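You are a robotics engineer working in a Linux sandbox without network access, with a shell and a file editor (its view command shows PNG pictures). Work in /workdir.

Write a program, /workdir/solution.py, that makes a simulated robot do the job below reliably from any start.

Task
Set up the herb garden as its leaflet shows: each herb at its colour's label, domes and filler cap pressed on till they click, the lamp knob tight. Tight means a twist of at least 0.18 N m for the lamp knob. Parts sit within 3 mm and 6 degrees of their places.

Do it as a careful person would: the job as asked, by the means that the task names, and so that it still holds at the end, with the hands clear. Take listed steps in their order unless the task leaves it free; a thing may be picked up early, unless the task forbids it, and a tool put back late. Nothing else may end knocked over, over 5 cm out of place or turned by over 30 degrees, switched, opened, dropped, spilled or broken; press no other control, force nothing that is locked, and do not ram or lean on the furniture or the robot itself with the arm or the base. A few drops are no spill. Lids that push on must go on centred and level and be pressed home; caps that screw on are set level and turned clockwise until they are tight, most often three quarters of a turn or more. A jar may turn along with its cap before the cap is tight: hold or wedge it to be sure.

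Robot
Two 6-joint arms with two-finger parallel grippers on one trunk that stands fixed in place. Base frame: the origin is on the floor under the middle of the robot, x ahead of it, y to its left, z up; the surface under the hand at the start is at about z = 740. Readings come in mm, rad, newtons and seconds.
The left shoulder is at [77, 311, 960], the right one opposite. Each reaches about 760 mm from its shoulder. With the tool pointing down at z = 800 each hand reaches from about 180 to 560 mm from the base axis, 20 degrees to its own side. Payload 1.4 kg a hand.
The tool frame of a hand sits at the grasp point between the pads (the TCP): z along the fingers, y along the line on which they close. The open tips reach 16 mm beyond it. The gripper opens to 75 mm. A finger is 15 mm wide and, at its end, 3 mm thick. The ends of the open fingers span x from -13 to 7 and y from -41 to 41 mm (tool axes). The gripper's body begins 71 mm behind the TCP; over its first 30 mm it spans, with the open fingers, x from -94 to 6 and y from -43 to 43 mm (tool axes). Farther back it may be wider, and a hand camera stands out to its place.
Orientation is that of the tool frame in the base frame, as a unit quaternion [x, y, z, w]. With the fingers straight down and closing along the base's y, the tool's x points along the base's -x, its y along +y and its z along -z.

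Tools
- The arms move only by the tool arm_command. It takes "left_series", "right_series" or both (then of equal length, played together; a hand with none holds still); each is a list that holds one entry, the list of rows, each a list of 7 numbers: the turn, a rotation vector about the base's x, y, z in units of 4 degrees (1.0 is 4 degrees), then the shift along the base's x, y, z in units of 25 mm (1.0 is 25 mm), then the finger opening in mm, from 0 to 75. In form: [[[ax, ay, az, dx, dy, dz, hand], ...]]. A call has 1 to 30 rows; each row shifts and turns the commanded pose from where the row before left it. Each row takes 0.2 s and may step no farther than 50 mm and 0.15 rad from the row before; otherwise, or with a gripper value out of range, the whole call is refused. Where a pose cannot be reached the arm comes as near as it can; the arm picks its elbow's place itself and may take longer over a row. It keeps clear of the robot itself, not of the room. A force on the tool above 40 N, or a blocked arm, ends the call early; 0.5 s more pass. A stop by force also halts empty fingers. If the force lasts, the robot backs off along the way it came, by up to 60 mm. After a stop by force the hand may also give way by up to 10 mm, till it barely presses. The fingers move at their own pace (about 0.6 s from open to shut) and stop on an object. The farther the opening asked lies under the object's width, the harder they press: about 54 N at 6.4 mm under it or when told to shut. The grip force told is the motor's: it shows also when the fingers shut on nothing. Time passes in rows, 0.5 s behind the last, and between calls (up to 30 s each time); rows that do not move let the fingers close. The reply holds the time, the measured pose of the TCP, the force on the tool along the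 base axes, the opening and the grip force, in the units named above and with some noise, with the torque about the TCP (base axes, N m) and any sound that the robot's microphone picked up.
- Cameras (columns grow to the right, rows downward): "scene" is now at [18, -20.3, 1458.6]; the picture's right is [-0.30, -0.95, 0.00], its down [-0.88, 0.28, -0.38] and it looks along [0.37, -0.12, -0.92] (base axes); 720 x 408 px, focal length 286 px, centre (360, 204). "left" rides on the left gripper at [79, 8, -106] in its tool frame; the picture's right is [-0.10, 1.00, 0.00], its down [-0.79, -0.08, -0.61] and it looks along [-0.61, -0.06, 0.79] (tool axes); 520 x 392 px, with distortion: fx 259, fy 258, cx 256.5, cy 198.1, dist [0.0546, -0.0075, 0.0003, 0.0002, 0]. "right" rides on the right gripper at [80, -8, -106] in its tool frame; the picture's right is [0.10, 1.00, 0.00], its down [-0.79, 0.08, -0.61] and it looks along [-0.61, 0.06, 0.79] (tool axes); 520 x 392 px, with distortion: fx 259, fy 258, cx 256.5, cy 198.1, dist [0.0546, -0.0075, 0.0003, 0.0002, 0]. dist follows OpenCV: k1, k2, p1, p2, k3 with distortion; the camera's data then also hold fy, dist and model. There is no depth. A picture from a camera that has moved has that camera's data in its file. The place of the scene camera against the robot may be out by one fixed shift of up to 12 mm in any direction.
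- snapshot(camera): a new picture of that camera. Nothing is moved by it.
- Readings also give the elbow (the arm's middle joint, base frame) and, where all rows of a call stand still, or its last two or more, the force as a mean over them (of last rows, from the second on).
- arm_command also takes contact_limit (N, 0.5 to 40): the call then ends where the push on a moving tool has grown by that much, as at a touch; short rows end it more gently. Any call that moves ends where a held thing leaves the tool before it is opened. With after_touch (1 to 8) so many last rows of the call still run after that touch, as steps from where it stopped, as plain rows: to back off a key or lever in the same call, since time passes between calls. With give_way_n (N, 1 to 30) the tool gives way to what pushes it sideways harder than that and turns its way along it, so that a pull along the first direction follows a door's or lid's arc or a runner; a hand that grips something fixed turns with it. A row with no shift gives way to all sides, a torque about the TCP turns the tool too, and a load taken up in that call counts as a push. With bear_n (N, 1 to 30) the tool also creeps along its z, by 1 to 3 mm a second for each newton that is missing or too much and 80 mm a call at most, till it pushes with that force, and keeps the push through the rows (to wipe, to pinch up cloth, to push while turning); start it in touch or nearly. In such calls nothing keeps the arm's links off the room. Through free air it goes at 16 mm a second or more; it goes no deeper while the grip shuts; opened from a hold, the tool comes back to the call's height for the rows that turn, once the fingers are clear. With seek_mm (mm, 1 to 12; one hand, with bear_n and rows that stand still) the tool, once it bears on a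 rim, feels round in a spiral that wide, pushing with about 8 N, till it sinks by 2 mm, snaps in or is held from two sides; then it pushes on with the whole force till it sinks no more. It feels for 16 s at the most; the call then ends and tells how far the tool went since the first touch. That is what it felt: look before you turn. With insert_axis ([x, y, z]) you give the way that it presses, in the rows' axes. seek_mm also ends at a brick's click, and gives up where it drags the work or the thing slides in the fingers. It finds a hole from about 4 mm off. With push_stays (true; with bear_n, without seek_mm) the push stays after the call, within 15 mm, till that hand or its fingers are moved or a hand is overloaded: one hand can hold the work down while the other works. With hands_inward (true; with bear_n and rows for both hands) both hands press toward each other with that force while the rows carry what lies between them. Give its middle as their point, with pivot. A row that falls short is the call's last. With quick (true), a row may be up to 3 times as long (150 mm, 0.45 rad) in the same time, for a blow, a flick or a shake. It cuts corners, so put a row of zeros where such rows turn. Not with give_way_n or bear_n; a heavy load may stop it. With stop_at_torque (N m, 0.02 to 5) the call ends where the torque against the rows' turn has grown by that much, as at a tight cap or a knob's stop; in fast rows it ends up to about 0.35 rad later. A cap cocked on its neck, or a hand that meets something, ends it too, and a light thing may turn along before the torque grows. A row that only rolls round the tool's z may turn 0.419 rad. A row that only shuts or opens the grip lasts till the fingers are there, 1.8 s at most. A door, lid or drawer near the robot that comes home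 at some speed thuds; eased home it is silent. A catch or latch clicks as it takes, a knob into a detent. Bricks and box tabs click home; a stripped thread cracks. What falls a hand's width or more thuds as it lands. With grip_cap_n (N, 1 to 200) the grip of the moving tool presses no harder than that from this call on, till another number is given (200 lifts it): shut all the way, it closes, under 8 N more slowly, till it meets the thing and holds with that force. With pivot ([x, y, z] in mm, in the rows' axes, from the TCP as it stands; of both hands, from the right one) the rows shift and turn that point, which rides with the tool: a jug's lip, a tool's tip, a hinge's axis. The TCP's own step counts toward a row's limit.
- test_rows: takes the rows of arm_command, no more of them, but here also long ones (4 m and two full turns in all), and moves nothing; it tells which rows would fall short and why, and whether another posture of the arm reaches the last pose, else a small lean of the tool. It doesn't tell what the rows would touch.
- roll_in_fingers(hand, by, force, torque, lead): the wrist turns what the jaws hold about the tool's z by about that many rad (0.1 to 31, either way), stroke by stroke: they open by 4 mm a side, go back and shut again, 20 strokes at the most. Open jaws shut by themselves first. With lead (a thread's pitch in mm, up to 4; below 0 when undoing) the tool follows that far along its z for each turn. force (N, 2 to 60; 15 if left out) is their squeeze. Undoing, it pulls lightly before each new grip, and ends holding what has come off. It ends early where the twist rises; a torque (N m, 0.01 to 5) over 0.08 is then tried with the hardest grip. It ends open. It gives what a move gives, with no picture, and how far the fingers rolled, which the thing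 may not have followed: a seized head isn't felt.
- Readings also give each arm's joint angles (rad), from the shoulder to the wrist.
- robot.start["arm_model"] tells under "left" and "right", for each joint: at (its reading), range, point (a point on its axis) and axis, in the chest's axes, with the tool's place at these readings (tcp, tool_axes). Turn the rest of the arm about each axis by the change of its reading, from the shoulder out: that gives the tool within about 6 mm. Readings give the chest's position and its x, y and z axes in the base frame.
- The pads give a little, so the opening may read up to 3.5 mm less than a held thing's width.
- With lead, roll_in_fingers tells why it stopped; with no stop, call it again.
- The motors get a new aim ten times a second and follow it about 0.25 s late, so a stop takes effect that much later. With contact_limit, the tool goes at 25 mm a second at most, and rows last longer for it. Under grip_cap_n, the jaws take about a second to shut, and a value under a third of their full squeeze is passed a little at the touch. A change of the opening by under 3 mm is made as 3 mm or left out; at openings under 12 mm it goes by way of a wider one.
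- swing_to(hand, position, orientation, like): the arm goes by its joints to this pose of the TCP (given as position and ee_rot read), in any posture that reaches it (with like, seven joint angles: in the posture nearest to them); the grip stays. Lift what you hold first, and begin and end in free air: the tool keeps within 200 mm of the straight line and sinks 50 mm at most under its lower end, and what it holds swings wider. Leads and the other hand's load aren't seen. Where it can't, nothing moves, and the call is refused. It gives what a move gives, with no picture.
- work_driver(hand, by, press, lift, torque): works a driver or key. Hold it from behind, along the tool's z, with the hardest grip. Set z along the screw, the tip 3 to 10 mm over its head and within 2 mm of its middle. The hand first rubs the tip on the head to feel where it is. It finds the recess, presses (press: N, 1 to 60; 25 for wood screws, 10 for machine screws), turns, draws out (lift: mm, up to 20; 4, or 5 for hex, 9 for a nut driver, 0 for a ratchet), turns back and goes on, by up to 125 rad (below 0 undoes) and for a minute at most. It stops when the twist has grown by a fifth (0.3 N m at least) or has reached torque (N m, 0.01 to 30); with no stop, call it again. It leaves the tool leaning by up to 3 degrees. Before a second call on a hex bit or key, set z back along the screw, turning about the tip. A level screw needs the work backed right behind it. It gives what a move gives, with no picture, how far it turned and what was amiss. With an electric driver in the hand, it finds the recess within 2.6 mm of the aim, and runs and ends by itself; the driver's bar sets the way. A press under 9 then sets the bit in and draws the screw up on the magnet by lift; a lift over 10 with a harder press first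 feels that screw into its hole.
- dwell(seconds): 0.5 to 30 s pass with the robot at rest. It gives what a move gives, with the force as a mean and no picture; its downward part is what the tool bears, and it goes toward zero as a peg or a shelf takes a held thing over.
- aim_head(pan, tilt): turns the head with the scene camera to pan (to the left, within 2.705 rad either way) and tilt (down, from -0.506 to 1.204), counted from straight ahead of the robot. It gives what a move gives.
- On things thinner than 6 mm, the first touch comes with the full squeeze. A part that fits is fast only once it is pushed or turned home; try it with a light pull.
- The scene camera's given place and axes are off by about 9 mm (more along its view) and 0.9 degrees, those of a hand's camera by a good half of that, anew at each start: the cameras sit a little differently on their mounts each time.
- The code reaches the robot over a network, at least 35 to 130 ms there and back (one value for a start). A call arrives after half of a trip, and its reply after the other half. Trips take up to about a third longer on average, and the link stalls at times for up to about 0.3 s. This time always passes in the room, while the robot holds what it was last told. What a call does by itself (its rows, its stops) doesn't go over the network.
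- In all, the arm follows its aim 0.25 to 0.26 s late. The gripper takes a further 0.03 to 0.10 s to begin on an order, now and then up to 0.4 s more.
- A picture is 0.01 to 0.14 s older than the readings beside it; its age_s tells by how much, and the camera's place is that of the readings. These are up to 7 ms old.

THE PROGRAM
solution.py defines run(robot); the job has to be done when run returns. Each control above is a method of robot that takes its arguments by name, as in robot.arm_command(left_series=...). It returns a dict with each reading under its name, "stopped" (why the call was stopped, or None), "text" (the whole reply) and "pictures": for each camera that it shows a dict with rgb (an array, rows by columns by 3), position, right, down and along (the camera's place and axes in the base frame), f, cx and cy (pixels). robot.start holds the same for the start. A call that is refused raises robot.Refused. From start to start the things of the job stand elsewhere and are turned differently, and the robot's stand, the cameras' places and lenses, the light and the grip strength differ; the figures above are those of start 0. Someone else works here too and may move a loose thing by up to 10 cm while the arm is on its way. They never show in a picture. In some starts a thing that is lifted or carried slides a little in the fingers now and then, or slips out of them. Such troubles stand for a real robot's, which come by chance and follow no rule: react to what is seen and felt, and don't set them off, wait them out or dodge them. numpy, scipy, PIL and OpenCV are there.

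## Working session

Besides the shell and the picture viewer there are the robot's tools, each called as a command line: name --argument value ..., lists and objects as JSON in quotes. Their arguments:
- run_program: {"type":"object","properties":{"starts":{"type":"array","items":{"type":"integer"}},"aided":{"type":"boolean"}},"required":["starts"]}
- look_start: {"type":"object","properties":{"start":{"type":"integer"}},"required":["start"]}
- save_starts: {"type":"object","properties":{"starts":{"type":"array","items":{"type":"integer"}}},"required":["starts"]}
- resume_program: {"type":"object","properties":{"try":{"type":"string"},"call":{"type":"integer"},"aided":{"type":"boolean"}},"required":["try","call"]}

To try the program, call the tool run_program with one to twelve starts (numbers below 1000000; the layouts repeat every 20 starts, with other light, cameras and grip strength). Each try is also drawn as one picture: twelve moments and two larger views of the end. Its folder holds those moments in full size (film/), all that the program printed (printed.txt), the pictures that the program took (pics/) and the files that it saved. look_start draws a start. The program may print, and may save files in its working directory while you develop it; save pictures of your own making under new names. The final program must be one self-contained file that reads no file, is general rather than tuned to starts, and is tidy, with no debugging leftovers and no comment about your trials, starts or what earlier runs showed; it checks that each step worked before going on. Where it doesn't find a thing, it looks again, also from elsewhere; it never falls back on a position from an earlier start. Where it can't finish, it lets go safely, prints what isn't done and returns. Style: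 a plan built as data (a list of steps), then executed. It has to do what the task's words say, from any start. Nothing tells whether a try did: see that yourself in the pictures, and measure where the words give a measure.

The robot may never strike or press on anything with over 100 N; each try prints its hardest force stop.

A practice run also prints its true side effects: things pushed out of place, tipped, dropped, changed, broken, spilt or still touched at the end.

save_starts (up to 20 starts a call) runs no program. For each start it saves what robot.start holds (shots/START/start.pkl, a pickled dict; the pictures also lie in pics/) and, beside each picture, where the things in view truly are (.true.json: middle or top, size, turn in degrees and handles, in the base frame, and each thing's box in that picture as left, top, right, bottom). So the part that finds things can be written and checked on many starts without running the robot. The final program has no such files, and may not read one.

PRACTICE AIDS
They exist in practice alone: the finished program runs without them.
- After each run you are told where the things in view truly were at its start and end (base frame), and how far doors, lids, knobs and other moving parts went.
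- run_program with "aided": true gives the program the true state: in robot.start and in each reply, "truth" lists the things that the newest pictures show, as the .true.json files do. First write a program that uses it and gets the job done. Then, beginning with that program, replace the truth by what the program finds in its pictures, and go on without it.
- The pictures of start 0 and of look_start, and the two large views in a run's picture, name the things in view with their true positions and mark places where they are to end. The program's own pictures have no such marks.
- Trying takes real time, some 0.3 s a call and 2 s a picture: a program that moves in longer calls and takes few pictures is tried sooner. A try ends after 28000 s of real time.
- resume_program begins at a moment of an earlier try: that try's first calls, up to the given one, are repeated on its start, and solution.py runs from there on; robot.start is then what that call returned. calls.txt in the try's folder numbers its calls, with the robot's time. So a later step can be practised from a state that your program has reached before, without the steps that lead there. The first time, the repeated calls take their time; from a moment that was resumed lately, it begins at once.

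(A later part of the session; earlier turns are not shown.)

```bash
cd /workdir; sed -n 1000,1480p dev/sol_039.py
```

```text
        self.arms = [Arm(robot, side) for side in ("left", "right")]
        self.herbs = self.extent = self.home = self.site = self.picture = None
        self.chance = np.random.default_rng(0)

    def named(self, name):
        return [thing for thing in self.things if thing.name == name]

    def one(self, name):
        return self.named(name)[0]

    def group(self, thing):
        """The thing and all that is built onto it."""
        return [thing] + [member for other in self.things if other.host is thing for member in self.group(other)]

    def standing(self, but=()):
        return [thing for thing in self.things if not (thing.lost or thing in but or any(thing is arm.held for arm in self.arms))]

    def idle(self):
        return [arm for arm in self.arms if not arm.held]

    def screens(self, arm):
        """What hides things from a hand's camera: the hand itself, and what the other one holds."""
        loads = [other.held for other in self.arms if other.held and other is not arm]
        return hand_parts(arm.pose, arm.width) + [Thing("load", load.pose, load.shape) for load in loads]

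    def nearest(self, place):
        return min(self.idle(), key=lambda arm: abs(place[1] - arm.chain.points[0, 1]))

    def hush(self):
        for arm in self.arms:
            arm.heard = ""

    def clicked(self):
        return any("snap" in arm.heard for arm in self.arms)

    def snap(self, camera):
        reply = self.robot.snapshot(camera=camera)
        for arm in self.arms:
            arm.heard += reply["text"]
        self.picture = Picture(reply["pictures"][camera])
        return self.picture

    def spot(self, arm, place, yaw=0, tilt=0):
        """The tool's pose at a place given for the left hand, as a height over the table."""
        return pose(np.multiply(place, (1, arm.sign, 1)) + self.level * UP, pointing(yaw * arm.sign, tilt))

    def find(self, picture, name, region, known, screens=(), wanted=1):
        """Upright things of this name in the picture that aren't among the known ones, the clearest first."""
        kind, rated = KIT[name], []
        for shape in [kind.shape] + [MAST_IN_STAND] * (name == "mast"):
            for score, T in search(picture, shape, kind.folds, pose(self.level * UP), *region, wanted + 1):
                thing = Thing(name, T, shape)
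                if score > 0.2 and not any(other.covers(thing) for other in known if other.kind.count):
                    free = Freedom([thing], loose(4, 0, 0, 8 * bool(kind.folds)))
                    share, count = fit([(picture, [thing], screens)], [free], (5, 3), (2, 2), placed=False)[thing]
                    rated.append((score + share * count / (count + 4), Thing(name, thing.pose)))
        found = []
        for merit, thing in sorted(rated, key=lambda pair: -pair[0]):
            if merit > 0.9 and len(found) < wanted and not any(other.covers(thing) for other in found):
                found.append(thing)
        return found

    def lacking(self):
        return [name for name, kind in KIT.items() if len(self.named(name)) < kind.count]

    def gather(self, picture, screens=()):
        """Adds the parts that are still lacking."""
        for name in self.lacking():
            for thing in self.find(picture, name, REGION, self.things, screens, KIT[name].count - len(self.named(name))):
                self.things.append(thing)
                if name in STANDS_IN:
                    thing.stand = Thing(STANDS_IN[name], thing.pose)
                    self.things.append(thing.stand)

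    def calibrate(self, arm, shots):
        """Finds how the camera sits on the hand, from the fingers in these (picture, opening)."""
        views = [(picture, [Thing("finger", pose((0, side * width / 2, 0)), FINGERS[side]) for side in (1, -1)],
                  [Thing("hand", np.eye(4), BODY)]) for picture, width in shots]
        pictures = [picture for picture, _ in shots]
        for picture in pictures:
            picture.pose = arm.mount
        mount = Freedom(pictures, loose(4, 4, 0.5, 0.5), arm.mount[:3, 3])
        scatter(views[0], mount, 1)
        fit(views, [mount], (6, 5, 4), (3, 2, 2), placed=False)
        arm.mount = pictures[0].pose

    def adjust(self, views):
        """Sets the cameras and the things right together."""
        stands = [thing.stand for thing in self.things]
        groups = [[thing] + [thing.stand] * bool(thing.stand) for thing in self.things if thing not in stands]
        fit(views, [Freedom([picture, *hand], loose(8, 8, 2, 2), picture.pose[:3, 3]) for picture, _, hand in views]
            + [Freedom(group, loose(6, 0, 0, 4 * bool(group[0].kind.folds))) for group in groups], (5, 4, 3), (3, 2, 2))
        points = np.vstack([carry(thing.pose, thing.shape.points) for thing in self.things if thing.kind.count])
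        self.extent = np.array([points.min(0), points.max(0)])[:, :2]

    def add_mat(self, views):
        """Takes the rim of the mat, on whose middle the kit lies, as a landmark if it shows."""
        mat, rated = Thing("mat", np.eye(4)), []
        views = [(picture, [mat], self.things + hand) for picture, _, hand in views]
        for offset in itertools.product((-7, 3), repeat=2):
            mat.pose = pose((*self.extent.mean(0) + offset, self.level), about("z", yaw_of(self.one("tank").pose)))
            fit(views, [Freedom([mat], loose(5, 0, 0, 2))], (6, 5, 4), (3, 2))
            merit = np.mean([np.prod(Outline(*view, True).agreement()[mat]) for view in views])
            rated.append((merit, mat.pose))
        mat.pose = best(rated)
        if max(merit for merit, _ in rated) > 30:
            self.things.append(mat)

    def survey(self):
        """Finds all the parts, how the hands' cameras sit, and how the arms err."""
        for arm in self.arms:
            arm.glide(arm.line(self.spot(arm, PARKED), 35))
        for pan, tilt in HEAD_VIEWS:
            self.robot.aim_head(pan=pan, tilt=tilt)
            scene = self.snap("scene")
            if self.things:
                refit((scene, self.things, []), Freedom([scene], loose(5, 5, 1, 1), scene.pose[:3, 3]), (0, 1))
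            self.gather(scene)
            if not self.lacking():
                break
        if len(self.things) < 3:
            raise Trouble("the kit is not to be seen")
        views, stops = [(scene, self.things, [])], []
        for arm in self.arms:
            shots = []
            for place, yaw, tilt, opening in HAND_VIEWS:
                arm.opening = opening
                arm.glide(arm.leaning(arm.line(self.spot(arm, place, yaw, tilt), 35)))
                arm.fingers(opening)
                shots.append((self.snap(arm.side), arm.width, arm.q, arm.pose))
            arm.glide(arm.line(self.spot(arm, PARKED), 35))
            self.calibrate(arm, [shot[:2] for shot in shots])
            for picture, width, q, tool in shots:
                picture.pose, hand = tool @ arm.mount, hand_parts(tool, width)
                refit((picture, self.things, hand), Freedom([picture, *hand], loose(8, 8, 2.5, 2.5), picture.pose[:3, 3]), (1, 1.5, 2))
                self.gather(picture, hand)
                views.append((picture, self.things, hand))
                stops.append((arm, q, tool, picture))
        if self.lacking():
            raise Trouble("not found: " + ", ".join(self.lacking()))
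        self.adjust(views)
        self.add_mat(views)
        self.adjust(views)
        self.read_labels(scene)
        shift = np.mean([between(picture.pose @ inverse(arm.mount), tool)[:3] for arm, _, tool, picture in stops], 0)
        move(self.things, pose(shift))
        self.level, self.extent = self.level + shift[2], self.extent + shift[:2]
        for arm, q, _, picture in stops:
            arm.learn(q, pose(shift) @ picture.pose @ inverse(arm.mount))
        self.home = self.one("tank").pose
        self.site = pose(self.one("deck").pose[:3, 3] + (4, 0, 0), self.home[:3, :3])

    def read_labels(self, picture):
        """Which herb belongs in which hole."""
        deck = self.one("deck")
        spots = np.array([(x + dx, y + dy, DECK_TOP) for x, y in LABELS for dx in (-2, 0, 2) for dy in range(-15, 16, 3)])
        seen = hues(picture.sample(picture.project(carry(deck.pose, spots)))).reshape(len(LABELS), -1, 3)[..., 1:].mean(1)
        seen = unit(seen - hues(GREY)[1:])
        self.herbs = max(itertools.permutations(HERBS),
                         key=lambda order: np.sum(seen * unit(hues([HERBS[herb] for herb in order])[:, 1:] - hues(GREY)[1:])))
        deck.shape = Shape(deck_solids(self.herbs))

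    def freedom(self, thing):
        """How a thing that is in focus may be out."""
        turn = 1.5 * bool(thing.kind.folds or not thing.upright)
        if thing.in_stand:
            return Freedom([thing], loose(0.5, 0, 0.3, turn), thing.pose[:3, 3])
        play = 0.5 * bool(thing.host or abs(thing.pose[2, 3] - self.level) > 1)
        return Freedom(self.group(thing), loose(1.5, play, play, turn))

    def find_again(self, thing, screens, share):
        """Looks round a thing that shows badly, and moves it to where it shows clearly better."""
        group, was = self.group(thing), thing.pose
        others = self.standing(group)
        view, rated = (self.picture, group, others + screens), [(max(0.6, share + 0.3), was)]

        def weigh(shares):
            share, count = share_of(shares, group)
            rated.append((share * (count > 20), thing.pose))

        if not thing.in_stand:
            weigh(refit(view, Freedom(group, loose(4, 0, 0, 4 * bool(thing.kind.folds))), (0, 2)))
        for found in self.find(self.picture, thing.name, np.clip(was[:2, 3] + [[-130], [130]], *REGION), others, screens):
            if not (thing.stand and np.linalg.norm(between(thing.stand.pose, found.pose)[:3]) < 25):
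                turn = yaw_of(was) - yaw_of(found.pose)
                move(group, found.pose @ pose(turn=about("z", (turn, 0, 180 * round(turn / 180))[thing.kind.folds])) @ inverse(thing.pose))
                weigh(fit([view], [self.freedom(thing)], (3, 2)))
        move(group, best(rated) @ inverse(thing.pose))

    def align(self, arm, hand, landmarks, focus, placed):
        """Sets the hand right by the landmarks, then all that its picture shows together."""
        picture, things, held = self.picture, self.standing(), [arm.held] if arm.held else []
        camera = Freedom([picture, *hand, *held], arm.spread(), arm.pose[:3, 3])
        refit((picture, landmarks, self.standing(landmarks) + hand + held), camera, (0, 1.5, 4), -0.15)
        shares, freedoms = Outline(picture, things, hand + held, True).agreement(), []
        for thing in (thing for thing in things if not thing.host and thing is not placed):
            share, count = share_of(shares, self.group(thing))
            if thing.kind.count and (share < 0.5 and count > 8 if thing is focus else share < 0.2 and count > 30):
                self.find_again(thing, hand + held, share)
            if thing is not focus and count > 8:
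                freedoms.append(Freedom(self.group(thing), loose(0.5, 0, 0, 0.3 * bool(thing.kind.folds))))
        sought = [self.freedom(focus)] if focus else []
        sought += [Freedom([placed], loose(0.5, 2, 1.5, 2 * bool(placed.kind.folds)))] if placed else []
        shares = fit([(picture, things + held, hand)], [camera, *sought, *freedoms], (4, 3, 2, 2))
        for free in freedoms:
            free.go(0.2 * free.moved)
        return shares

    def look(self, arm, focus=None, placed=None):
        """Sets the arm, what it holds and the thing in focus right by a picture from the hand; a part just placed
        may lie any way. Tells how well each thing shows, and at how many points."""
        picture, things, held = self.snap(arm.side), self.standing(), [arm.held] if arm.held else []
        picture.pose, hand = arm.pose @ arm.mount, self.screens(arm)
        movers, rated = [picture, *hand, *held, *things], []
        were = [mover.pose for mover in movers]
        for doubted in ([], self.group(focus)) if focus else [[]]:
            put(movers, were)
            shares = self.align(arm, hand, self.standing(doubted), focus, placed)
            rated.append((share_of(shares, things, 200)[0], (shares, [mover.pose for mover in movers])))
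            if rated[0][0] > 0.68:
                break
        shares, poses = best(rated)
        if share_of(shares, things, 200)[0] < 0.3:
            put(movers, were)
            return shares
        put(movers, poses)
        arm.correct(picture.pose @ inverse(arm.mount))
        if held and not arm.held.shape.clear:
            slide = Freedom(held, np.kron(np.eye(2), about("z", yaw_of(arm.pose))) @ SLIDE, carry(arm.pose, PAD))
            refit((picture, held, things + hand), slide, (0, 2), 0.15, 0.55)
            arm.grasp = inverse(arm.pose) @ arm.held.pose
        return shares


# ---------------------------------------------------------------- keeping clear

class Relief:
    """How high things stand over the bench, each widened by some margins. Round the kit other things may stand."""
    CELL, CORNER, CELLS, MARGINS = 2.0, np.array([120.0, -560]), (360, 560), np.array([0, 2, 4, 6, 10, 16])

    def __init__(self, bench, without=()):
        x, y = np.indices(self.CELLS) * self.CELL + self.CORNER[:, None, None]
        low, high = bench.extent
        aside = np.clip(2 * (np.maximum(y - high[1], low[1] - y) - 25), 0, 110)
        height = (bench.level + np.where(x > high[0] + 50, 290, aside)).astype(np.float32)
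        tops = []
        for thing in bench.things:
            if not (thing.lost or thing in without):
                upward = thing.shape.normals @ thing.pose[2, :3] > 0.2
                tops += list(carry(thing.pose, thing.shape.points)[thing.shape.faces[upward]])
        built = np.zeros_like(height)
        for face in sorted(tops, key=lambda face: face[:, 2].max()):
            cells = np.round((face[:, :2] - self.CORNER) / self.CELL).astype(np.int32)
            cv2.fillConvexPoly(built, cells[:, ::-1].copy(), float(face[:, 2].max()))
        discs = [cv2.getStructuringElement(cv2.MORPH_ELLIPSE, (margin + 1, margin + 1)) for margin in self.MARGINS]
        self.heights = np.dstack([cv2.dilate(np.maximum(height, built), disc) for disc in discs])

    def under(self, poses, points):
        """The height of each point at each pose, and the widened heights under it."""
        poses = np.asarray(poses, np.float32)
        at = points.astype(np.float32) @ poses[:, :3, :3].swapaxes(1, 2) + poses[:, None, :3, 3]
        cells = np.clip(np.round((at[..., :2] - self.CORNER) / self.CELL).astype(int), 0, np.subtract(self.CELLS, 1))
        return at[..., 2], self.heights[cells[..., 0], cells[..., 1]]

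    def room(self, poses, points, landing):
        """How many mm the points keep clear at each pose. What lies just under the landing ones is harmless."""
        rooms = []
        for some in np.array_split(poses, len(poses) * len(points) // 10 ** 6 + 1):
            z, heights = self.under(some, points)
            heights -= 8 * ((heights < z.min(1)[:, None, None]) & np.reshape(landing, (-1, 1)))
            rooms.append(np.minimum(z[..., None] - heights, self.MARGINS).max(2).min(1))
        return np.concatenate(rooms)

    def lift(self, poses, points):
        """How much higher each pose has to be to keep well clear."""
        z, heights = self.under(poses, points)
        return np.maximum((heights[..., -1] - z).max(1) + self.MARGINS[-1], 0)

    def ground(self, poses, shape):
        """At what height a shape's origin comes to rest when it is lowered at each pose; it slips by what its rim only grazes."""
        skin = shape.skin(shape.radius / 4)
        heights = self.under(poses, shape.middle + 0.8 * (skin - shape.middle))[1][..., 0]
        return (heights - poses[:, 2, :3] @ skin.T).max(1)


def travel(bench, arm, goal):
    """Up, over all that is in the way, and to the goal or as low over it as keeps well clear."""
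    points = hand_points(max(arm.width, arm.opening))
    if arm.held:
        points = np.r_[points, carry(arm.grasp, arm.held.shape.skin(8))]
    start, relief = arm.pose, Relief(bench, [arm.held])
    step = between(start, goal)
    shares = np.linspace(0, 1, int(max(np.linalg.norm(step[:2]), 200 * np.linalg.norm(step[3:])) / 10) + 2)
    way = [blend(start, goal, share) for share in shares]
    z = np.array([T[2, 3] for T in way])
    safe = maximum_filter1d(z + relief.lift(way, points) - step[2] * shares, 5) + step[2] * shares
    safe = np.minimum(np.maximum.accumulate(safe), np.maximum.accumulate(safe[::-1])[::-1])
    corners = [start] + [raised(T, height) for T, height in zip(way, safe - z)]
    steps = np.array([between(a, b) for a, b in zip(corners, corners[1:])])
    length = np.r_[0, np.cumsum(np.linalg.norm(steps * [1, 1, 1.5, 250, 250, 250], axis=1) + 1e-6)]
    n = int(length[-1] / (20 if arm.held else 28) * 1.25) + 2
    time = np.arange(1, n + 1) / n
    marks = np.interp(length[-1] * (time - 0.1 * np.sin(2 * np.pi * time)), length, np.arange(len(length)) - 1e-9)
    arm.glide(arm.leaning([nudged(corners[int(mark)], steps[int(mark)] * (mark - int(mark))) for mark in marks]))


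def park(bench, arm):
    """Takes a hand to its own side; one that holds something stays low over the mat."""
    goal = pose((0, arm.sign * 225, 25)) @ bench.site @ inverse(arm.grasp) if arm.held else bench.spot(arm, PARKED)
    if np.linalg.norm(between(arm.pose, goal)[:2 if arm.held else 3]) > 60:
        travel(bench, arm, goal)


def only(bench, arm):
    """Gets the other hand out of the way."""
    for other in bench.arms:
        if other is not arm:
            park(bench, other)


# ---------------------------------------------------------------- choosing grasps and places

TILTS, YAWS = np.arange(0, 46, 3), np.arange(-90, 91, 15)


@dataclasses.dataclass
class Grasp:
    """An arm, its tool's pose on a thing, the thing's width there, the pose to which the arm can bring it,
    and by how much the fingers open wider."""
    arm: Arm
    tool: np.ndarray
    width: float
    goal: np.ndarray = None
    play: float = 16


def lowest_tip(turn):
    return min(TIPS, key=lambda corner: corner @ turn[2, :3])


def gripping(tips, yaw, tilt):
    """The tool in a part's frame: the pads on its upright axis, the fingertips down to that height."""
    turn = pointing(yaw, tilt)
    return pose([*-(turn @ PAD)[:2], tips - turn[2] @ lowest_tip(turn)], turn)


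def strain(arm, relief, tools, width, lift):
    """What speaks against each of these poses: being out of reach, or close to things."""
    tools, points = np.array(tools), hand_points(width)
    cost, good = np.full(len(tools), np.inf), arm.reaches(tools, 12) & arm.reaches(raised(tools, lift), 6)
    if good.any():
        room = relief.room(tools[good], points, points[:, 2] > -25)
        facing = np.degrees(np.arctan2(*(tools[good, :2, 3] - arm.chain.points[0, :2]).T[::-1]))
        twist = np.abs((np.array([yaw_of(T) for T in tools[good]]) - facing / 2 + 180) % 360 - 180)
        cost[good] = np.where(room > 1, 60 / np.maximum(room, 1) + 0.04 * twist, np.inf)
    return cost


def choose_grasp(bench, thing, goal, rise):
    """The best grasp to bring a thing that stands or leans to its goal, which is turned to suit if the thing is round; or None."""
    if lean_of(thing.pose) > 55:
        return None
    kind, relief, rated = thing.kind, Relief(bench, [thing]), [(-np.inf, None)]
    turns = (0, 180) if kind.folds else YAWS - yaw_of(thing.pose)
    holds = [(yaw + turn, width) for yaw, width in kind.widths.items() for turn in turns]
    tools = np.array([[pose((kind.hold, 0, 0)) @ gripping(kind.tips, yaw, tilt) for tilt in TILTS] for yaw, _ in holds])
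    if kind.folds != 1:
        turn = yaw_of(inverse(goal) @ thing.pose)
        goal = goal @ pose(turn=about("z", 180 * round(turn / 180) if kind.folds else turn))
    for arm in bench.idle():
        taking, leaving = np.zeros((2, len(holds), len(TILTS)))
        for k, (_, width) in enumerate(holds):
            taking[k] = strain(arm, relief, thing.pose @ tools[k], width + 16, 40)
            leaving[k] = strain(arm, relief, goal @ tools[k], width + 8, rise)
        cost = taking[:, None] + leaving + 0.25 * np.abs(TILTS - 8)
        for i, j, k in np.argwhere(cost < np.inf):
            turn = holds[j][0] - holds[i][0]
            if not kind.folds or turn % (360 / kind.folds) == 0:
                rated.append((-cost[i, j, k], Grasp(arm, tools[i, k], holds[i][1], goal @ pose(turn=about("z", turn)))))
    return best(rated)


def any_grips(thing, T):
    """(tool, width) in a thing's frame for the ways to take it where it lies anyhow at T: across it, or by its ends."""
    kind, skin, grips = thing.kind, thing.shape.skin(4), []
    turns = (0, 180) if kind.folds else np.degrees(np.arctan2(T[2, 1], T[2, 0])) + np.arange(0, 360, 20)
    cuts = [(yaw, min(kind.tips + 7, kind.height - 4), width) for yaw, width in kind.widths.items()]
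    cuts += [(yaw, height, np.ptp(skin[np.abs(skin[:, 2] - height) < 7] @ about("z", yaw)[:, 1]))
             for yaw in kind.widths for height in np.linspace(10, kind.tips + 7, 3)[:2] if kind.tips > 30]
    lines = [(about("z", yaw + turn)[:, 1], height, width) for yaw, height, width in cuts for turn in turns]
    lines += [(sign * UP, kind.height / 2, kind.height) for sign in (1, -1) if kind.height < 60]
    floor = T[2, 3] - thing.shape.depth(T) + 2.5
    for line, height, width in lines:
        x, y, z = T[:3, :3] @ line
        for tilt in range(-45, 51, 5) if abs(z) < 0.75 else ():
            turn = about("z", np.degrees(np.arctan2(-x, y))) @ about("x", np.degrees(np.arcsin(z))) @ pointing(0, tilt)
            tool = pose(carry(T, (kind.hold, 0, height)) - turn @ PAD, turn)
            lowest = carry(tool, lowest_tip(tool))[2] - abs(z) * (width / 2 + 8)
            grips.append((inverse(T) @ raised(tool, max(floor - lowest, 0)), width))
    return grips


def any_grasps(bench, relief, thing):
    """(cost, grasp) for the grips that a hand can have on a thing where it lies, the best first."""
    found = []
    for arm, play in itertools.product(bench.idle(), (14, 7)):
        for width, grips in itertools.groupby(any_grips(thing, thing.pose), lambda grip: grip[1]):
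            tools = np.array([tool for tool, _ in grips])
            costs = strain(arm, relief, thing.pose @ tools, width + play, 40) + 10 * (1 + (thing.pose @ tools)[:, 2, 2])
            costs += 200 / play - 0.3 * tools[:, 2, 3]
            found += [(cost, Grasp(arm, tool, width, play=play)) for cost, tool in zip(costs, tools) if cost < np.inf]
    return sorted(found, key=lambda pair: pair[0])


def free_places(bench, relief, thing, grasp, turn):
    """The costs and poses of places where a thing so held can be left, turned so but for its yaw."""
    low, high = bench.extent
    draws = bench.chance.uniform([*low, 0], [*high, 360], (2500, 3))
    places = np.array([pose((x, y, bench.level + thing.shape.depth(turn)), about("z", yaw) @ turn) for x, y, yaw in draws])
    plans = (places[:, :2, :3] @ thing.shape.points.T + places[:, :2, 3:]).swapaxes(1, 2)
    room = relief.room(raised(places, 8), thing.shape.skin(8), True) * np.all((plans > low) & (plans < high), (1, 2))
    places, costs = places[room > 5], 60 / room[room > 5]
    costs = costs + strain(grasp.arm, relief, places @ grasp.tool, grasp.width + 11, 30) if len(places) else costs
    return costs[costs < np.inf], places[costs < np.inf]


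def righting(bench, relief, thing, places):
    """What it costs to take a thing up from each of these places, all alike but for their yaw, so that it can be set upright."""
    costs = np.full(len(places), 100.0)
    for (tool, width), arm in itertools.product(any_grips(thing, places[0]), bench.idle()):
        ends = [flip @ tool for flip in thing.kind.flips if abs((places[0] @ tool)[2, 1]) < 0.1]
        if any(abs(end[2, 1]) < 0.1 and abs(tilt_of(end) - 4) < 32 + 0.3 * end[2, 3] + thing.kind.steady for end in ends):
            costs = np.minimum(costs, strain(arm, relief, places @ tool, width + 12, 40))
    return costs


def choose_turn(bench, thing, without=()):
    """The best grasp to set a thing upright on a free place, else to lay it where it can be set upright next; or None."""
    relief = Relief(bench, [thing, *without])
    moves = [(cost + 0.2 * abs(tilt), grasp, pointing(0, tilt) @ grasp.tool[:3, :3].T)
             for cost, grasp in any_grasps(bench, relief, thing) for tilt in range(-60, 71, 5)]
    leans = np.array([lean_of(thing.kind.righted(pose(turn=turn))) for _, _, turn in moves])
    for lean, within in ((0, thing.kind.steady), (90, 22), (lean_of(thing.pose), 10)):
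        rated, tried = [], set()
        near = [(cost + 0.7 * miss, grasp, turn) for (cost, grasp, turn), miss in zip(moves, np.abs(leans - lean)) if miss < within]
        for cost, grasp, turn in sorted(near, key=lambda move: move[0]):
            sort = (grasp.arm, *np.round(6 * np.r_[turn[2, 2], grasp.tool[2, 3] / 200, (turn @ grasp.tool[:3, :3])[2]]))
            if sort not in tried and len(rated) < 4 and len(tried) < 16:
                tried.add(sort)
                costs, places = free_places(bench, relief, thing, grasp, turn)
                if len(places):
                    costs = costs + cost + (righting(bench, relief, thing, places) if lean else 0)
                    rated.append((-costs.min(), dataclasses.replace(grasp, goal=places[costs.argmin()])))
        if rated:
            return best(rated)
    return None


def next_to_move(bench, thing):
    """The thing itself if a hand can take it where it lies, else a loose part that hems it in."""
    near = [other for other in bench.standing([thing]) if other.kind.count and not other.host and other.shape.radius < 50]
    near.sort(key=lambda other: np.linalg.norm(other.middle - thing.middle))
    for k, other in enumerate([thing] + near[:4]):
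        if choose_turn(bench, thing, near[:k]):
            return other
    raise Trouble(f"no hand can take the {thing.name} where it lies")


# ---------------------------------------------------------------- handling parts

DRAG = 3.0                                                # N that it takes to slide the empty tank
PECKS = np.array([(0, 0), (1, 0), (-1, 0), (0, 1), (0, -1), (2, 0), (-2, 0), (1, 1), (-1, -1), (1, -1), (-1, 1), (3, 0), (-3, 0)]) * (1.7, 1.2)
TIGHT = 0.3                                               # N m, well over what is asked: the reading is rough


def downward(forces):
    return np.outer(forces, [0, 0, -1, 0, 0, 0])


def behold(bench, arm, thing, least=0.3):
    """Looks at a thing, which has to be there; twice if it shows badly."""
```

```bash
cd /workdir; sed -n 1480,1972p dev/sol_039.py
```

```text
    """Looks at a thing, which has to be there; twice if it shows badly."""
    for _ in range(2):
        share, count = share_of(bench.look(arm, thing), bench.group(thing))
        if share >= least or count < (40 if arm.held else 12):
            return
        arm.play([], 3)
    thing.lost = not thing.host and bool(thing.kind.count)
    raise Trouble(f"the {thing.name} is not where it was")


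def servo(bench, arm, goal, focus, within, point=TIP, looks=3):
    """Moves and looks by turns till that point of the tool is at its place; goal() follows what is seen."""
    for done in range(1, looks + 3):
        was = focus.pose
        arm.settle(goal(), within, point=point, tries=2)
        behold(bench, arm, focus, 0 if focus.shape.clear else 0.2)
        if apart(was, focus.pose) > 10:
            raise Trouble(f"the {focus.name} has moved")
        miss = carry(arm.pose, point) - carry(goal(), point)
        spare = 0 if done < looks else 2 if done < looks + 2 else 6
        if np.hypot(*miss[:2]) < within + 0.3 + spare and abs(miss[2]) < 1 + within + spare:
            return
    raise Trouble(f"the {arm.side} hand does not get to the {focus.name}")


def take(bench, thing, choose, lift=24, blind=False):
    """Picks a thing up by the grasp that choose() gives, and chooses anew if the thing has moved meanwhile."""
    for _ in range(4):
        grasp, planned = choose(), thing.pose
        if not grasp:
            raise Trouble(f"no hand can bring the {thing.name} to its place")
        arm, tool = grasp.arm, grasp.tool
        only(bench, arm)
        arm.opening = grasp.width + grasp.play
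        closing = (planned @ tool)[:3, 1]
        up = unit(UP - closing * closing[2])
        over = np.max((carry(planned, thing.shape.points) - carry(planned @ tool, TIP)) @ up) + 10
        back = pose(over * up if over < 70 else about("z", yaw_of(planned @ tool)) @ (-45, 0, 10))
        travel(bench, arm, back @ planned @ tool)
        bench.look(arm) if blind else behold(bench, arm, thing)
        if apart(planned, thing.pose) < 15:
            break
    arm.settle(back @ thing.pose @ tool, 2.5, tries=2)
    servo(bench, arm, lambda: thing.pose @ tool, thing, 1.2)
    arm.fingers(0, thing.kind.squeeze)
    if abs(arm.width - grasp.width) > 4.5:
        thing.lost = True
        raise Trouble(f"the fingers missed the {thing.name}")
    for focus in (thing, None):
        closing = arm.pose[:3, 1]
        thing.pose = pose(closing * (closing @ carry(arm.pose, PAD) - closing @ carry(thing.pose @ tool, PAD))) @ thing.pose
        if focus:
            bench.look(arm, focus)
    arm.held, arm.grasp, arm.span, thing.refuge = thing, inverse(arm.pose) @ thing.pose, grasp.width, thing.pose
    bench.hush()
    arm.glide(arm.line(raised(arm.pose, lift), 6))
    return grasp


def let_go(arm):
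    """Opens the fingers a little and draws them up."""
    arm.held = None
    arm.fingers(min(arm.width + 11, 75))
    arm.glide(arm.leaning(arm.line(raised(arm.pose, 25), 8)))


def put_down(bench, arm, place):
    """Sets the held part on the mat, or into its stand."""
    part = arm.held
    only(bench, arm)
    if part.stand and np.allclose(place[:3, 3], part.stand.pose[:3, 3], atol=5):
        insert(bench, arm, part.stand, pose(turn=(inverse(part.stand.pose) @ place)[:3, :3]), part.stand.kind.height, 0.6, 3)
    else:
        travel(bench, arm, raised(place, 12) @ inverse(arm.grasp))
        for height in (4, 4, -1.5):
            bench.look(arm)
            arm.follow(arm.leaning(arm.line(raised(place, height) @ inverse(arm.grasp), 4)))
    part.lost = not part.upright or place[2, 3] > bench.level + 5
    part.pose = part.pose if part.lost else lying(part.pose, bench.level)
    let_go(arm)
    if not part.lost:
        behold(bench, arm, part)


def insert(bench, arm, host, seat, depth, within, push):
    """Brings the held part into its seat on the host, which it enters from so many mm above."""
    part = arm.held

    def goal(height, aside=(0, 0)):
        return pose(about("z", yaw_of(arm.pose)) @ (*aside, height)) @ host.pose @ seat @ inverse(arm.grasp)

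    def height():
        return part.pose[2, 3] - (host.pose @ seat)[2, 3]

    only(bench, arm)
    for _ in range(3):
        was = host.pose
        travel(bench, arm, goal(depth + 12))
        behold(bench, arm, host)
        if apart(was, host.pose) < 15:
            break
    for aside in PECKS:
        servo(bench, arm, lambda: goal(depth + 3, aside), host, within, arm.grasp[:3, 3])
        arm.follow(arm.line(goal(max(depth - 6, -1), aside), 3))
        bench.look(arm, host)
        if height() < depth - 3:
            break
        arm.glide(arm.line(goal(depth + 3, aside), 4))
    else:
        raise Trouble(f"the {part.name} does not go in")
    for load in (load for load in (0, 3, 6, 9, 13, 18, 24) if load <= push):
        if height() < 1.2:
            break
        way = arm.line(goal(-1.5), 5)
        arm.follow(way + way[-1:], downward([0] * len(way) + [load]))
        bench.look(arm, host)
    arm.follow([raised(arm.pose, -0.5)] * 2)


def press(bench, arm, part, host, force):
    """Presses on a part with the shut fingertips, harder and harder, till it clicks or the force is reached."""
    top = part.pose @ pose(part.kind.height * UP)
    turn = arm.leaning([pose(top[:3, 3] + 50 * UP, pointing(np.clip(yaw_of(arm.pose), -45, 45), 6))])[0][:3, :3]
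    top = inverse(host.pose) @ top

    def goal(height):
        return pose((host.pose @ top)[:3, 3] + height * UP - turn @ lowest_tip(turn), turn)

    only(bench, arm)
    travel(bench, arm, goal(14))
    arm.fingers(0, 10)
    servo(bench, arm, lambda: goal(6), host, 1.2)
    arm.follow(arm.line(goal(-1), 3), rest=0)
    load = 0
    with contextlib.suppress(Stopped):
        while load < force and not bench.clicked() and (goal(0) - arm.pose)[2, 3] < 4 + load / 6:
            load += 4
            arm.follow([goal(-2)] * 2, downward([load - 2, load]))
        arm.follow([goal(-2)] * 3, downward(load * np.array([0.6, 0.3, 0])), rest=0)
    arm.follow(arm.leaning([goal(5), goal(15), goal(25)]))


def draw_tank(bench, goal):
    """Draws the empty tank over the mat by its front wall."""
    tank = bench.one("tank")
    arm = take(bench, tank, lambda: choose_grasp(bench, tank, goal, 30), lift=2).arm
    tool = inverse(arm.grasp)
    for _ in range(7):
        step = between(tank.pose, goal)
        if np.hypot(*step[:2]) < 7:
            break
        way = arm.line(raised(nudged(goal, -step * [1, 1, 0, 0, 0, 1] * max(0, 1 - 70 / np.hypot(*step[:2]))), 2) @ tool, 10)
        arm.follow(way, [np.r_[DRAG * unit(step[:2]), 0, 0, 0, 0]] * len(way))
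        bench.look(arm)
    arm.follow(arm.line(lying(tank.pose, bench.level) @ inverse(arm.grasp), 4))
    tank.pose = lying(tank.pose, bench.level)
    let_go(arm)
    behold(bench, arm, tank)
    park(bench, arm)


def push_tank(bench, goal):
    """Pushes the tank away over the mat, with the back of an open finger flat on its front wall."""
    tank = bench.one("tank")
    arm = bench.nearest(tank.middle)
    turn = about("y", -9) @ pointing(-90 * arm.sign, 0)
    tool = pose((-TANK[0], 0, 50) - turn @ (-8, 42.5 * arm.sign, 0), turn)
    only(bench, arm)
    arm.opening, load = 75, 2.5 * DRAG
    travel(bench, arm, tank.pose @ pose((-25, 0, 0)) @ tool)
    bench.look(arm, tank)
    servo(bench, arm, lambda: tank.pose @ pose((-6, 0, 0)) @ tool, tank, 1.5)
    for _ in range(16):
        step = between(tank.pose, goal) * [1, 1, 0, 0, 0, 1]
        left = step[:3] @ tank.pose[:3, 0]
        if left < 14:
            break
        aim = nudged(tank.pose, step * min(0.5, 30 / left))
        way = arm.line(aim @ tool, 5)
        arm.follow(way, [np.r_[load * tank.pose[:3, 0], 0, 0, 0]] * len(way))
        short = (aim @ tool - arm.pose)[:3, 3] @ tank.pose[:3, 0]
        load = np.clip(load + 0.1 * short, 0, 12)
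        move(bench.group(tank), aim @ pose((-short, 0, 0)) @ inverse(tank.pose))
        if share_of(bench.look(arm, tank), bench.group(tank))[0] < 0.4:
            break
    arm.follow(arm.line(tank.pose @ pose((-30, 0, 0)) @ tool, 6))
    bench.look(arm, tank)
    park(bench, arm)


def screw(bench, knob):
    """Turns the knob clockwise, stroke by stroke, till it is down on the lamp and two strokes in a row end at the torque."""
    lamp, yaws, tilt = knob.host, np.arange(120, -121, -6), 30

    def hold(yaw):
        axis = knob.pose @ pose(turn=about("z", -yaw_of(knob.pose)))
        return axis @ gripping(knob.kind.tips, yaw, tilt)

    arm, yaws = max(((arm, yaws[arm.reaches([hold(yaw) for yaw in yaws], 22)]) for arm in bench.arms), key=lambda pair: len(pair[1]))
    if len(yaws) < 6:
        raise Trouble("the knob is out of reach")
    only(bench, arm)
    arm.opening, stops = 42, 0
    travel(bench, arm, raised(hold(yaws[0]), 25))
    bench.look(arm, lamp)
    for stroke in range(60):
        servo(bench, arm, lambda: hold(yaws[0]), lamp, 2, PAD, 2)
        arm.fingers(0, knob.kind.squeeze)
        if abs(arm.width - knob.kind.widths[0]) > 4.5:
            let_go(arm)
            if bench.look(arm, lamp, knob)[knob][0] < 0.3:
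                knob.host, knob.lost = None, True
            raise Trouble("the fingers missed the knob")
        try:
            arm.follow([hold(yaw) for yaw in yaws[1:]], downward(np.linspace(1.5, 0, len(yaws) - 1)), stop_at_torque=TIGHT)
            stops = 0
        except Stopped as stop:
            stops = stops + 1 if "torque" in str(stop) else 0
        arm.fingers(42)
        if stops or stroke % 3 == 2:
            bench.look(arm, lamp, knob)
        if stops >= 2 and (inverse(lamp.pose) @ knob.pose)[2, 3] < BOSS + 2.5:
            return arm.glide(arm.leaning(arm.line(raised(arm.pose, 35), 8)))
        arm.glide([hold(yaw) for yaw in np.linspace(yaw_of(arm.pose), yaws[0], len(yaws) * 2 // 3)])
    raise Trouble("the knob does not get tight")


# ---------------------------------------------------------------- after a trouble


def glance(bench, place, height, aside):
    """A view of a place from so much higher, turned aside from the arm's own direction: the picture, and what hides things."""
    place = np.r_[np.clip(place[:2], *bench.extent), min(place[2], bench.level + 100)]
    for arm in bench.arms:
        if arm.held and arm.sign * place[1] > 120:
            rid(bench, arm)
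    arm = bench.nearest(place)
    only(bench, arm)
    arm.opening = 75
    x, y = place[:2] - arm.chain.points[0, :2]
    turn = about("z", np.degrees(np.arctan2(y, x))) @ about("y", -np.clip((np.hypot(x, y) - 400) / 8, 0, 35)) @ pointing(aside, 0)
    travel(bench, arm, pose(place + height * turn[:, 2] / turn[2, 2], turn))
    bench.look(arm)
    return bench.picture, bench.standing() + bench.screens(arm)


def resemblance(picture, thing):
    """How well the picture's colours show a thing. Of the mast, whose metal may look any way, the black end counts for half."""
    alike = max(0.3, *(likeness(picture, shape, thing.pose[None], 0)[0] for shape in [thing.shape, *thing.kind.guises]))
    return (alike + likeness(picture, TENON, thing.pose[None], 0)[0]) / 2 if thing.name == "mast" else alike


def rate(relief, thing, T, views, spread):
    """(merit, pose) of a guess at a thing's pose, once it is fitted to some views. It should neither float nor sink into the mat."""
    guess = Thing(thing.name, T, thing.shape)
    views = [(picture, [guess], screens) for picture, screens in views]
    fit(views, [Freedom([guess], spread)], (5, 4, 3), (3, 2), placed=False)
    merits = []
    for view in views:
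        share, count = Outline(*view, True).agreement()[guess]
        merits.append(share * count / (count + 6) + 0.6 * resemblance(view[0], guess))
    height = guess.pose[2, 3]
    amiss = max(relief.heights.min() + guess.shape.depth(guess.pose) - height, height - relief.ground(guess.pose[None], guess.shape)[0])
    return np.mean(merits) - 0.03 * max(amiss - 3, 0), guess.pose


def guesses(bench, relief, thing, view, place, reach, likely=()):
    """The best (merit, pose) that a view offers for a thing, within reach of a place or at one of the likely poses."""
    ground, poses = functools.partial(relief.ground, shape=thing.shape), list(likely)
    stances = thing.kind.stances()
    for stance, shape in [(stance, thing.shape) for stance in stances] + list(zip(stances, thing.kind.guises)):
        folds = thing.kind.folds if abs(stance[2, 2]) > 0.9 else 1
        found = search(view[0], shape, folds, stance, *np.clip(place[:2] + [[-reach], [reach]], *REGION), 1, ground)
        found = [T for score, T in found[:3] if score > 0.15]
        poses += found + [slanted(view[0], shape, T, ground) for T in found[:2]]
    poses += [T @ END_FOR_END for T in poses if thing.name == "mast" and lean_of(T) > 45]
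    rated = [rate(relief, thing, T, [view], loose(3, 1, 2, 6)) for T in poses]
    twins = [other.middle for other in bench.standing() if other.name == thing.name]
    rated = [(merit, T) for merit, T in rated if all(np.linalg.norm(carry(T, thing.shape.middle) - at) > 15 for at in twins)]
    return sorted(rated, key=lambda pair: -pair[0])[:5]


def seek(bench, thing, likely=()):
    """Looks for a lost thing, from where it was last outward, and makes sure of it from a second side."""
    likely = [thing.pose, *likely] + ([thing.stand.pose] if thing.stand else [])
    last = np.r_[np.clip(thing.middle[:2], *bench.extent), bench.level + 30]
    places = [np.array((x, y, last[2])) for x in np.linspace(*bench.extent[:, 0], 5)[1::2] for y in np.linspace(*bench.extent[:, 1], 9)[1::2]]
    places = [last] + sorted(places, key=lambda place: np.linalg.norm(place - last))
    for k, place in enumerate(places[:1] + places + places[1:]):
        aside = 30 * (-1) ** (k + k // (len(places) + 1))
        view, relief = glance(bench, place, max(120, thing.kind.height + 10), aside), Relief(bench, [arm.held for arm in bench.arms])
        rated = guesses(bench, relief, thing, view, place, 150, likely)
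        if rated and rated[0][0] > 0.75:
            place = carry(rated[0][1], thing.shape.middle)
            second = glance(bench, place, max(85, thing.shape.radius + 50), -aside)
            rated += guesses(bench, relief, thing, second, place, 25)
            merit, T = max((rate(relief, thing, T, [view, second], loose(4, 4, 6, 8)) for _, T in rated), key=lambda pair: pair[0])
            if merit > 0.85:
                T = thing.kind.righted(T)
                flat = lean_of(T) < 8 and abs(T[2, 3] - bench.level) < 4
                move(bench.group(thing), (lying(T, bench.level) if flat else T) @ inverse(thing.pose))
                thing.lost = False
                return True
    return False


def rid(bench, arm):
    """Leaves what the arm holds on a free place; failing that, at its refuge."""
    thing = arm.held
    if thing.name == "tank":
        thing.pose = lying(thing.pose, bench.level)
        return let_go(arm)
    costs, places = free_places(bench, Relief(bench, [thing]), thing, Grasp(arm, inverse(arm.grasp), arm.width), thing.refuge[:3, :3])
    put_down(bench, arm, places[costs.argmin()] if len(places) and thing.name not in ("deck", "mast") else thing.refuge)


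def recover(bench, keep=None, likely=()):
    """Frees the hands of all but the thing to keep, and finds what is lost."""
    for arm in bench.arms:
        if arm.held and arm.held is not keep:
            rid(bench, arm)
        if not arm.held and arm.opening == 0:
            let_go(arm)
    for thing in bench.things:
        if thing.lost and not seek(bench, thing, likely):
            if not (thing.shape.clear and likely):
                raise Trouble(f"the {thing.name} is not to be found")
            thing.pose, thing.lost = likely[0], False      # clear plastic doesn't show on the deck: it is felt for


def fetch(bench, thing, goal, rise):
    """Picks a thing up to bring it to the goal, after setting it upright and within reach if need be."""
    for arm in bench.arms:
        if arm.held is thing:
            return Grasp(arm, inverse(arm.grasp), arm.span, goal)
    for _ in range(6):
        if choose_grasp(bench, thing, goal, rise):
            break
        if bench.idle() == bench.arms:
            moved = next_to_move(bench, thing)
            grasp = take(bench, moved, lambda: choose_turn(bench, moved))
            put_down(bench, grasp.arm, grasp.goal)
        recover(bench)
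    return take(bench, thing, lambda: choose_grasp(bench, thing, goal, rise))


# ---------------------------------------------------------------- the job

BEHIND = pose((178, 0, 0))                                # where the deck can wait, from the tank


@dataclasses.dataclass
class Joint:
    """How a part goes onto its host. It enters `depth` mm above its seat, aimed to `within` mm, and may be pushed in
    with `push` N while it is held. rest is where it settles under its own weight, if that differs from the seat."""
    part: str
    seat: np.ndarray
    depth: float
    within: float
    push: float = 6
    clicks: bool = False
    host: str = "tank"
    rest: np.ndarray = None


def lift_deck(bench):
    """Takes the deck so that it could be left behind the tank, and holds it aside."""
    deck = bench.one("deck")
    recover(bench, deck)
    park(bench, fetch(bench, deck, raised(bench.site @ BEHIND, RIM), 0).arm)


def bring_tank(bench):
    """Draws the tank to where the deck lay: there both hands reach all of it."""
    tank, deck = bench.one("tank"), bench.one("deck")
    recover(bench, deck)
    if apart(tank.pose, bench.site) > 15:
        draw_tank(bench, bench.site)
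    if apart(tank.pose, bench.site) > 20:
        raise Trouble("the tank has not come near enough")
    deck.refuge = tank.pose @ BEHIND


def return_tank(bench):
    recover(bench)
    push_tank(bench, bench.home)
    if apart(bench.one("tank").pose, bench.home) > 40:
        raise Trouble("the tank is not back in its place")


def rests_at(part, T):
    miss = inverse(T) @ part.pose
    turned = abs(np.sin(np.radians(yaw_of(miss) * part.kind.folds / 2)))
    return np.linalg.norm(miss[:3, 3]) < 3.5 and lean_of(miss) < 6 and turned < 0.1


def fit_in(bench, part, host, joint):
    """Fetches a part, puts it into its seat and sees that it rests there. Tells which arm did it."""
    grasp = fetch(bench, part, host.pose @ joint.seat, joint.depth + 15)
    arm, turn = grasp.arm, pose(turn=about("z", yaw_of(inverse(host.pose @ joint.seat) @ grasp.goal)))
    if part.name == "deck":
        host.shape = TANK_IN_SHADE
    insert(bench, arm, host, joint.seat @ turn, joint.depth, joint.within, joint.push)
    left_at, rest = part.pose, (joint.seat if joint.rest is None else joint.rest) @ turn
    part.pose = host.pose @ rest
    let_go(arm)
    share, count = bench.look(arm, host, part)[part]
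    if not part.shape.clear and count > 20 and (share < 0.55 or not rests_at(part, host.pose @ rest)):
        part.pose, part.lost = left_at, True
        raise Trouble(f"the {part.name} is not in its place")
    return arm


def build(bench, joint):
    """Builds one part on, unless it is on already."""
    host, rest = bench.one(joint.host), joint.seat if joint.rest is None else joint.rest
    name = bench.herbs[HOLES.index(tuple(rest[:2, 3]))] if joint.part == "plug" else joint.part

    def distance(thing):
        return np.linalg.norm(between(thing.pose, host.pose @ rest)[:2])

    if any(thing.host and distance(thing) < 20 for thing in bench.named(name)):
        return
    recover(bench, bench.one("deck"), [host.pose @ T for T in [rest] + [pose((*hole, rest[2, 3])) for hole in HOLES]])
    part = min((thing for thing in bench.named(name) if not thing.host), key=distance)
    arm = bench.nearest(part.middle) if rests_at(part, host.pose @ rest) else fit_in(bench, part, host, joint)
    if name == "deck":
        move(bench.group(host), lying(part.pose, bench.level) @ inverse(host.pose))
    part.host, part.pose = host, host.pose @ rest
    try:
        for force in (24, 36):
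            if joint.clicks and not bench.clicked():
                press(bench, arm, part, host, force)
    finally:
        part.host = None if joint.clicks and not bench.clicked() else host
    if not part.host:
        rid(bench, take(bench, part, lambda: choose_grasp(bench, part, part.pose, 30), blind=True).arm)
        raise Trouble(f"the {name} does not click")
    bench.hush()


def tighten(bench, joint):
    build(bench, joint)
    recover(bench)
    screw(bench, bench.one(joint.part))


def clear_hands(bench):
    for arm in bench.arms:
        if arm.held:
            rid(bench, arm)
        if arm.opening == 0:
            let_go(arm)
        park(bench, arm)


KNOB = Joint("knob", pose((85.8, 0, 24.4), about("y", 2.3)), 8, 0.5, push=3, host="lamp")
PLAN = [
    ("find the parts", Bench.survey),
    ("lift the deck aside", lift_deck),
    ("draw the tank within reach", bring_tank),
    ("filter into the tank", build, Joint("filter", pose((*FILTER_POCKET, FLOOR)), 11.7, 0.6, push=24)),
    ("pump into the tank", build, Joint("pump", pose((*PUMP_POCKET, FLOOR)), 10, 0.6, push=13)),
    ("deck onto the tank", build, Joint("deck", pose((0, 0, 51)), 7, 0.6)),
    ("filler cap pressed on", build, Joint("cap", pose((*FILLER, 55)), 8, 0.5, push=0, clicks=True)),
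    *[("basket into the deck", build, Joint("basket", pose((*hole, 25)), 38, 1.5)) for hole in HOLES],
    *[("herb at its label", build, Joint("plug", pose((*hole, 28.7)), 44, 1.2, push=3)) for hole in HOLES],
    *[("dome pressed on", build, Joint("dome", pose((*hole, 65.8)), 7, 0.6, push=0, clicks=True)) for hole in HOLES],
    ("mast into its socket", build, Joint("mast", pose((*SOCKET, 12)), 44, 0.5, push=24)),
    ("lamp onto the mast", build, Joint("lamp", pose((0, 0, 147.6)), 18, 0.5, rest=pose((-1.3, 0, 143.2), about("y", -3.3)))),
    ("knob onto its screw", build, KNOB),
    ("knob tight", tighten, KNOB),
    ("garden back to the tank's place", return_tank),
]


def attempt(bench, words, action, *arguments):
    """Does one step; after a trouble the step begins again from how things then stand."""
    for _ in range(6):
        try:
            action(bench, *arguments)
            return True
        except (Trouble, bench.robot.Refused) as trouble:
            print(f"{words}: {trouble}")
    return False


def run(robot):
    bench = Bench(robot)
    undone = [step[0] for step in itertools.dropwhile(lambda step: attempt(bench, *step), PLAN)]
    if not attempt(bench, "hands clear", clear_hands):
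        undone.append("hands clear")
    print("not done: " + "; ".join(undone) if undone else "the herb garden is set up")
```

```bash
cd /workdir; cat dev/ed.py; awk 'length>135 {print FILENAME": "FNR": "length": "$0}' src/*.py
```

```text
def edit(path,*pairs):
    path='/workdir/'+path; s=open(path).read()
    for a,b in zip(pairs[::2],pairs[1::2]):
        assert a in s,(path,a)
        s=s.replace(a,b)
    open(path,'w').write(s)
src/b_kit.py: 75: 136:     "tank": Kind([(WHITE, slab(TANK, 16, [(0, 0), (0, RIM), (-4, RIM), (-4, FLOOR)])), (WHITE, frame((7.2, 12.5), 6.3, 20, 56, SOCKET)),
src/b_kit.py: 80: 141:     "lamp": Kind([(WHITE, slab((32, 75), 14, [(-1.5, 0), (0, 1.5), (0, 10.1), (-1.5, 11.6)])), (GREY, handle((20.6, 5.8), 13.3, 11.6, 26.8)),
src/b_kit.py: 88: 137:     "basket": Kind([(WHITE, sweep([(12.1, 0), (16.7, 38), (20.6, 38), (20.6, 45.8), (19.6, 47.6), (14.4, 47.6), (13.2, 46), (9.5, 4)]))],
src/b_kit.py: 92: 142:     "cap": Kind([(BLUE, sweep([(13, 8), (13, 18.8), (11.5, 20.5)])), (RUBBER, sweep([(9, 0), (9, 8)]))], tips=11, widths={0: 26}, squeeze=15),
src/d_sight.py: 233: 152:         if len(peaks) < 2 * wanted + 6 and all(np.hypot(*(place - other)[:2]) > 1.5 * step or abs(place[2] - other[2]) > 1.5 * turn for other in peaks):
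src/e_arm.py: 156: 148:             if np.hypot(*miss[:2]) < within and abs(miss[2]) < 0.6 + within and np.linalg.norm(between(self.pose, goal)[3:]) < 0.01 + 0.01 * within:
src/f_bench.py: 153: 144:                 shares = refit((picture, self.things, hand), Freedom([picture, *hand], loose(8, 8, 2.5, 2.5), picture.pose[:3, 3]), (1, 1.5, 2))
src/f_bench.py: 154: 154:                 print("  view", round(share_of(shares, self.things, 200)[0], 2), between(tool, picture.pose @ inverse(arm.mount)) * np.repeat([1, 57], 3))
src/f_bench.py: 205: 139:                 move(group, found.pose @ pose(turn=about("z", (turn, 0, 180 * round(turn / 180))[thing.kind.folds])) @ inverse(thing.pose))
src/f_bench.py: 208: 154:         if apart(was, thing.pose) > 1: print("  moved", thing.name, round(share, 2), [round(float(m), 2) for m, _ in rated], between(was, thing.pose)[:3])
src/h_skills.py: 6: 143: PECKS = np.array([(0, 0), (1, 0), (-1, 0), (0, 1), (0, -1), (2, 0), (-2, 0), (1, 1), (-1, -1), (1, -1), (-1, 1), (3, 0), (-3, 0)]) * (1.7, 1.2)
src/h_skills.py: 235: 204:         print("   stroke", stroke, stops, yaws[0], round(yaw_of(arm.pose)), arm.force, 100 * arm.torque, arm.width, "knob", (inverse(lamp.pose) @ knob.pose)[:3, 3], "lamp", np.degrees(spin_of(lamp.pose)))
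src/h_trouble.py: 38: 136:     amiss = max(relief.heights.min() + guess.shape.depth(guess.pose) - height, height - relief.ground(guess.pose[None], guess.shape)[0])
src/h_trouble.py: 62: 142:     places = [np.array((x, y, last[2])) for x in np.linspace(*bench.extent[:, 0], 5)[1::2] for y in np.linspace(*bench.extent[:, 1], 9)[1::2]]
```

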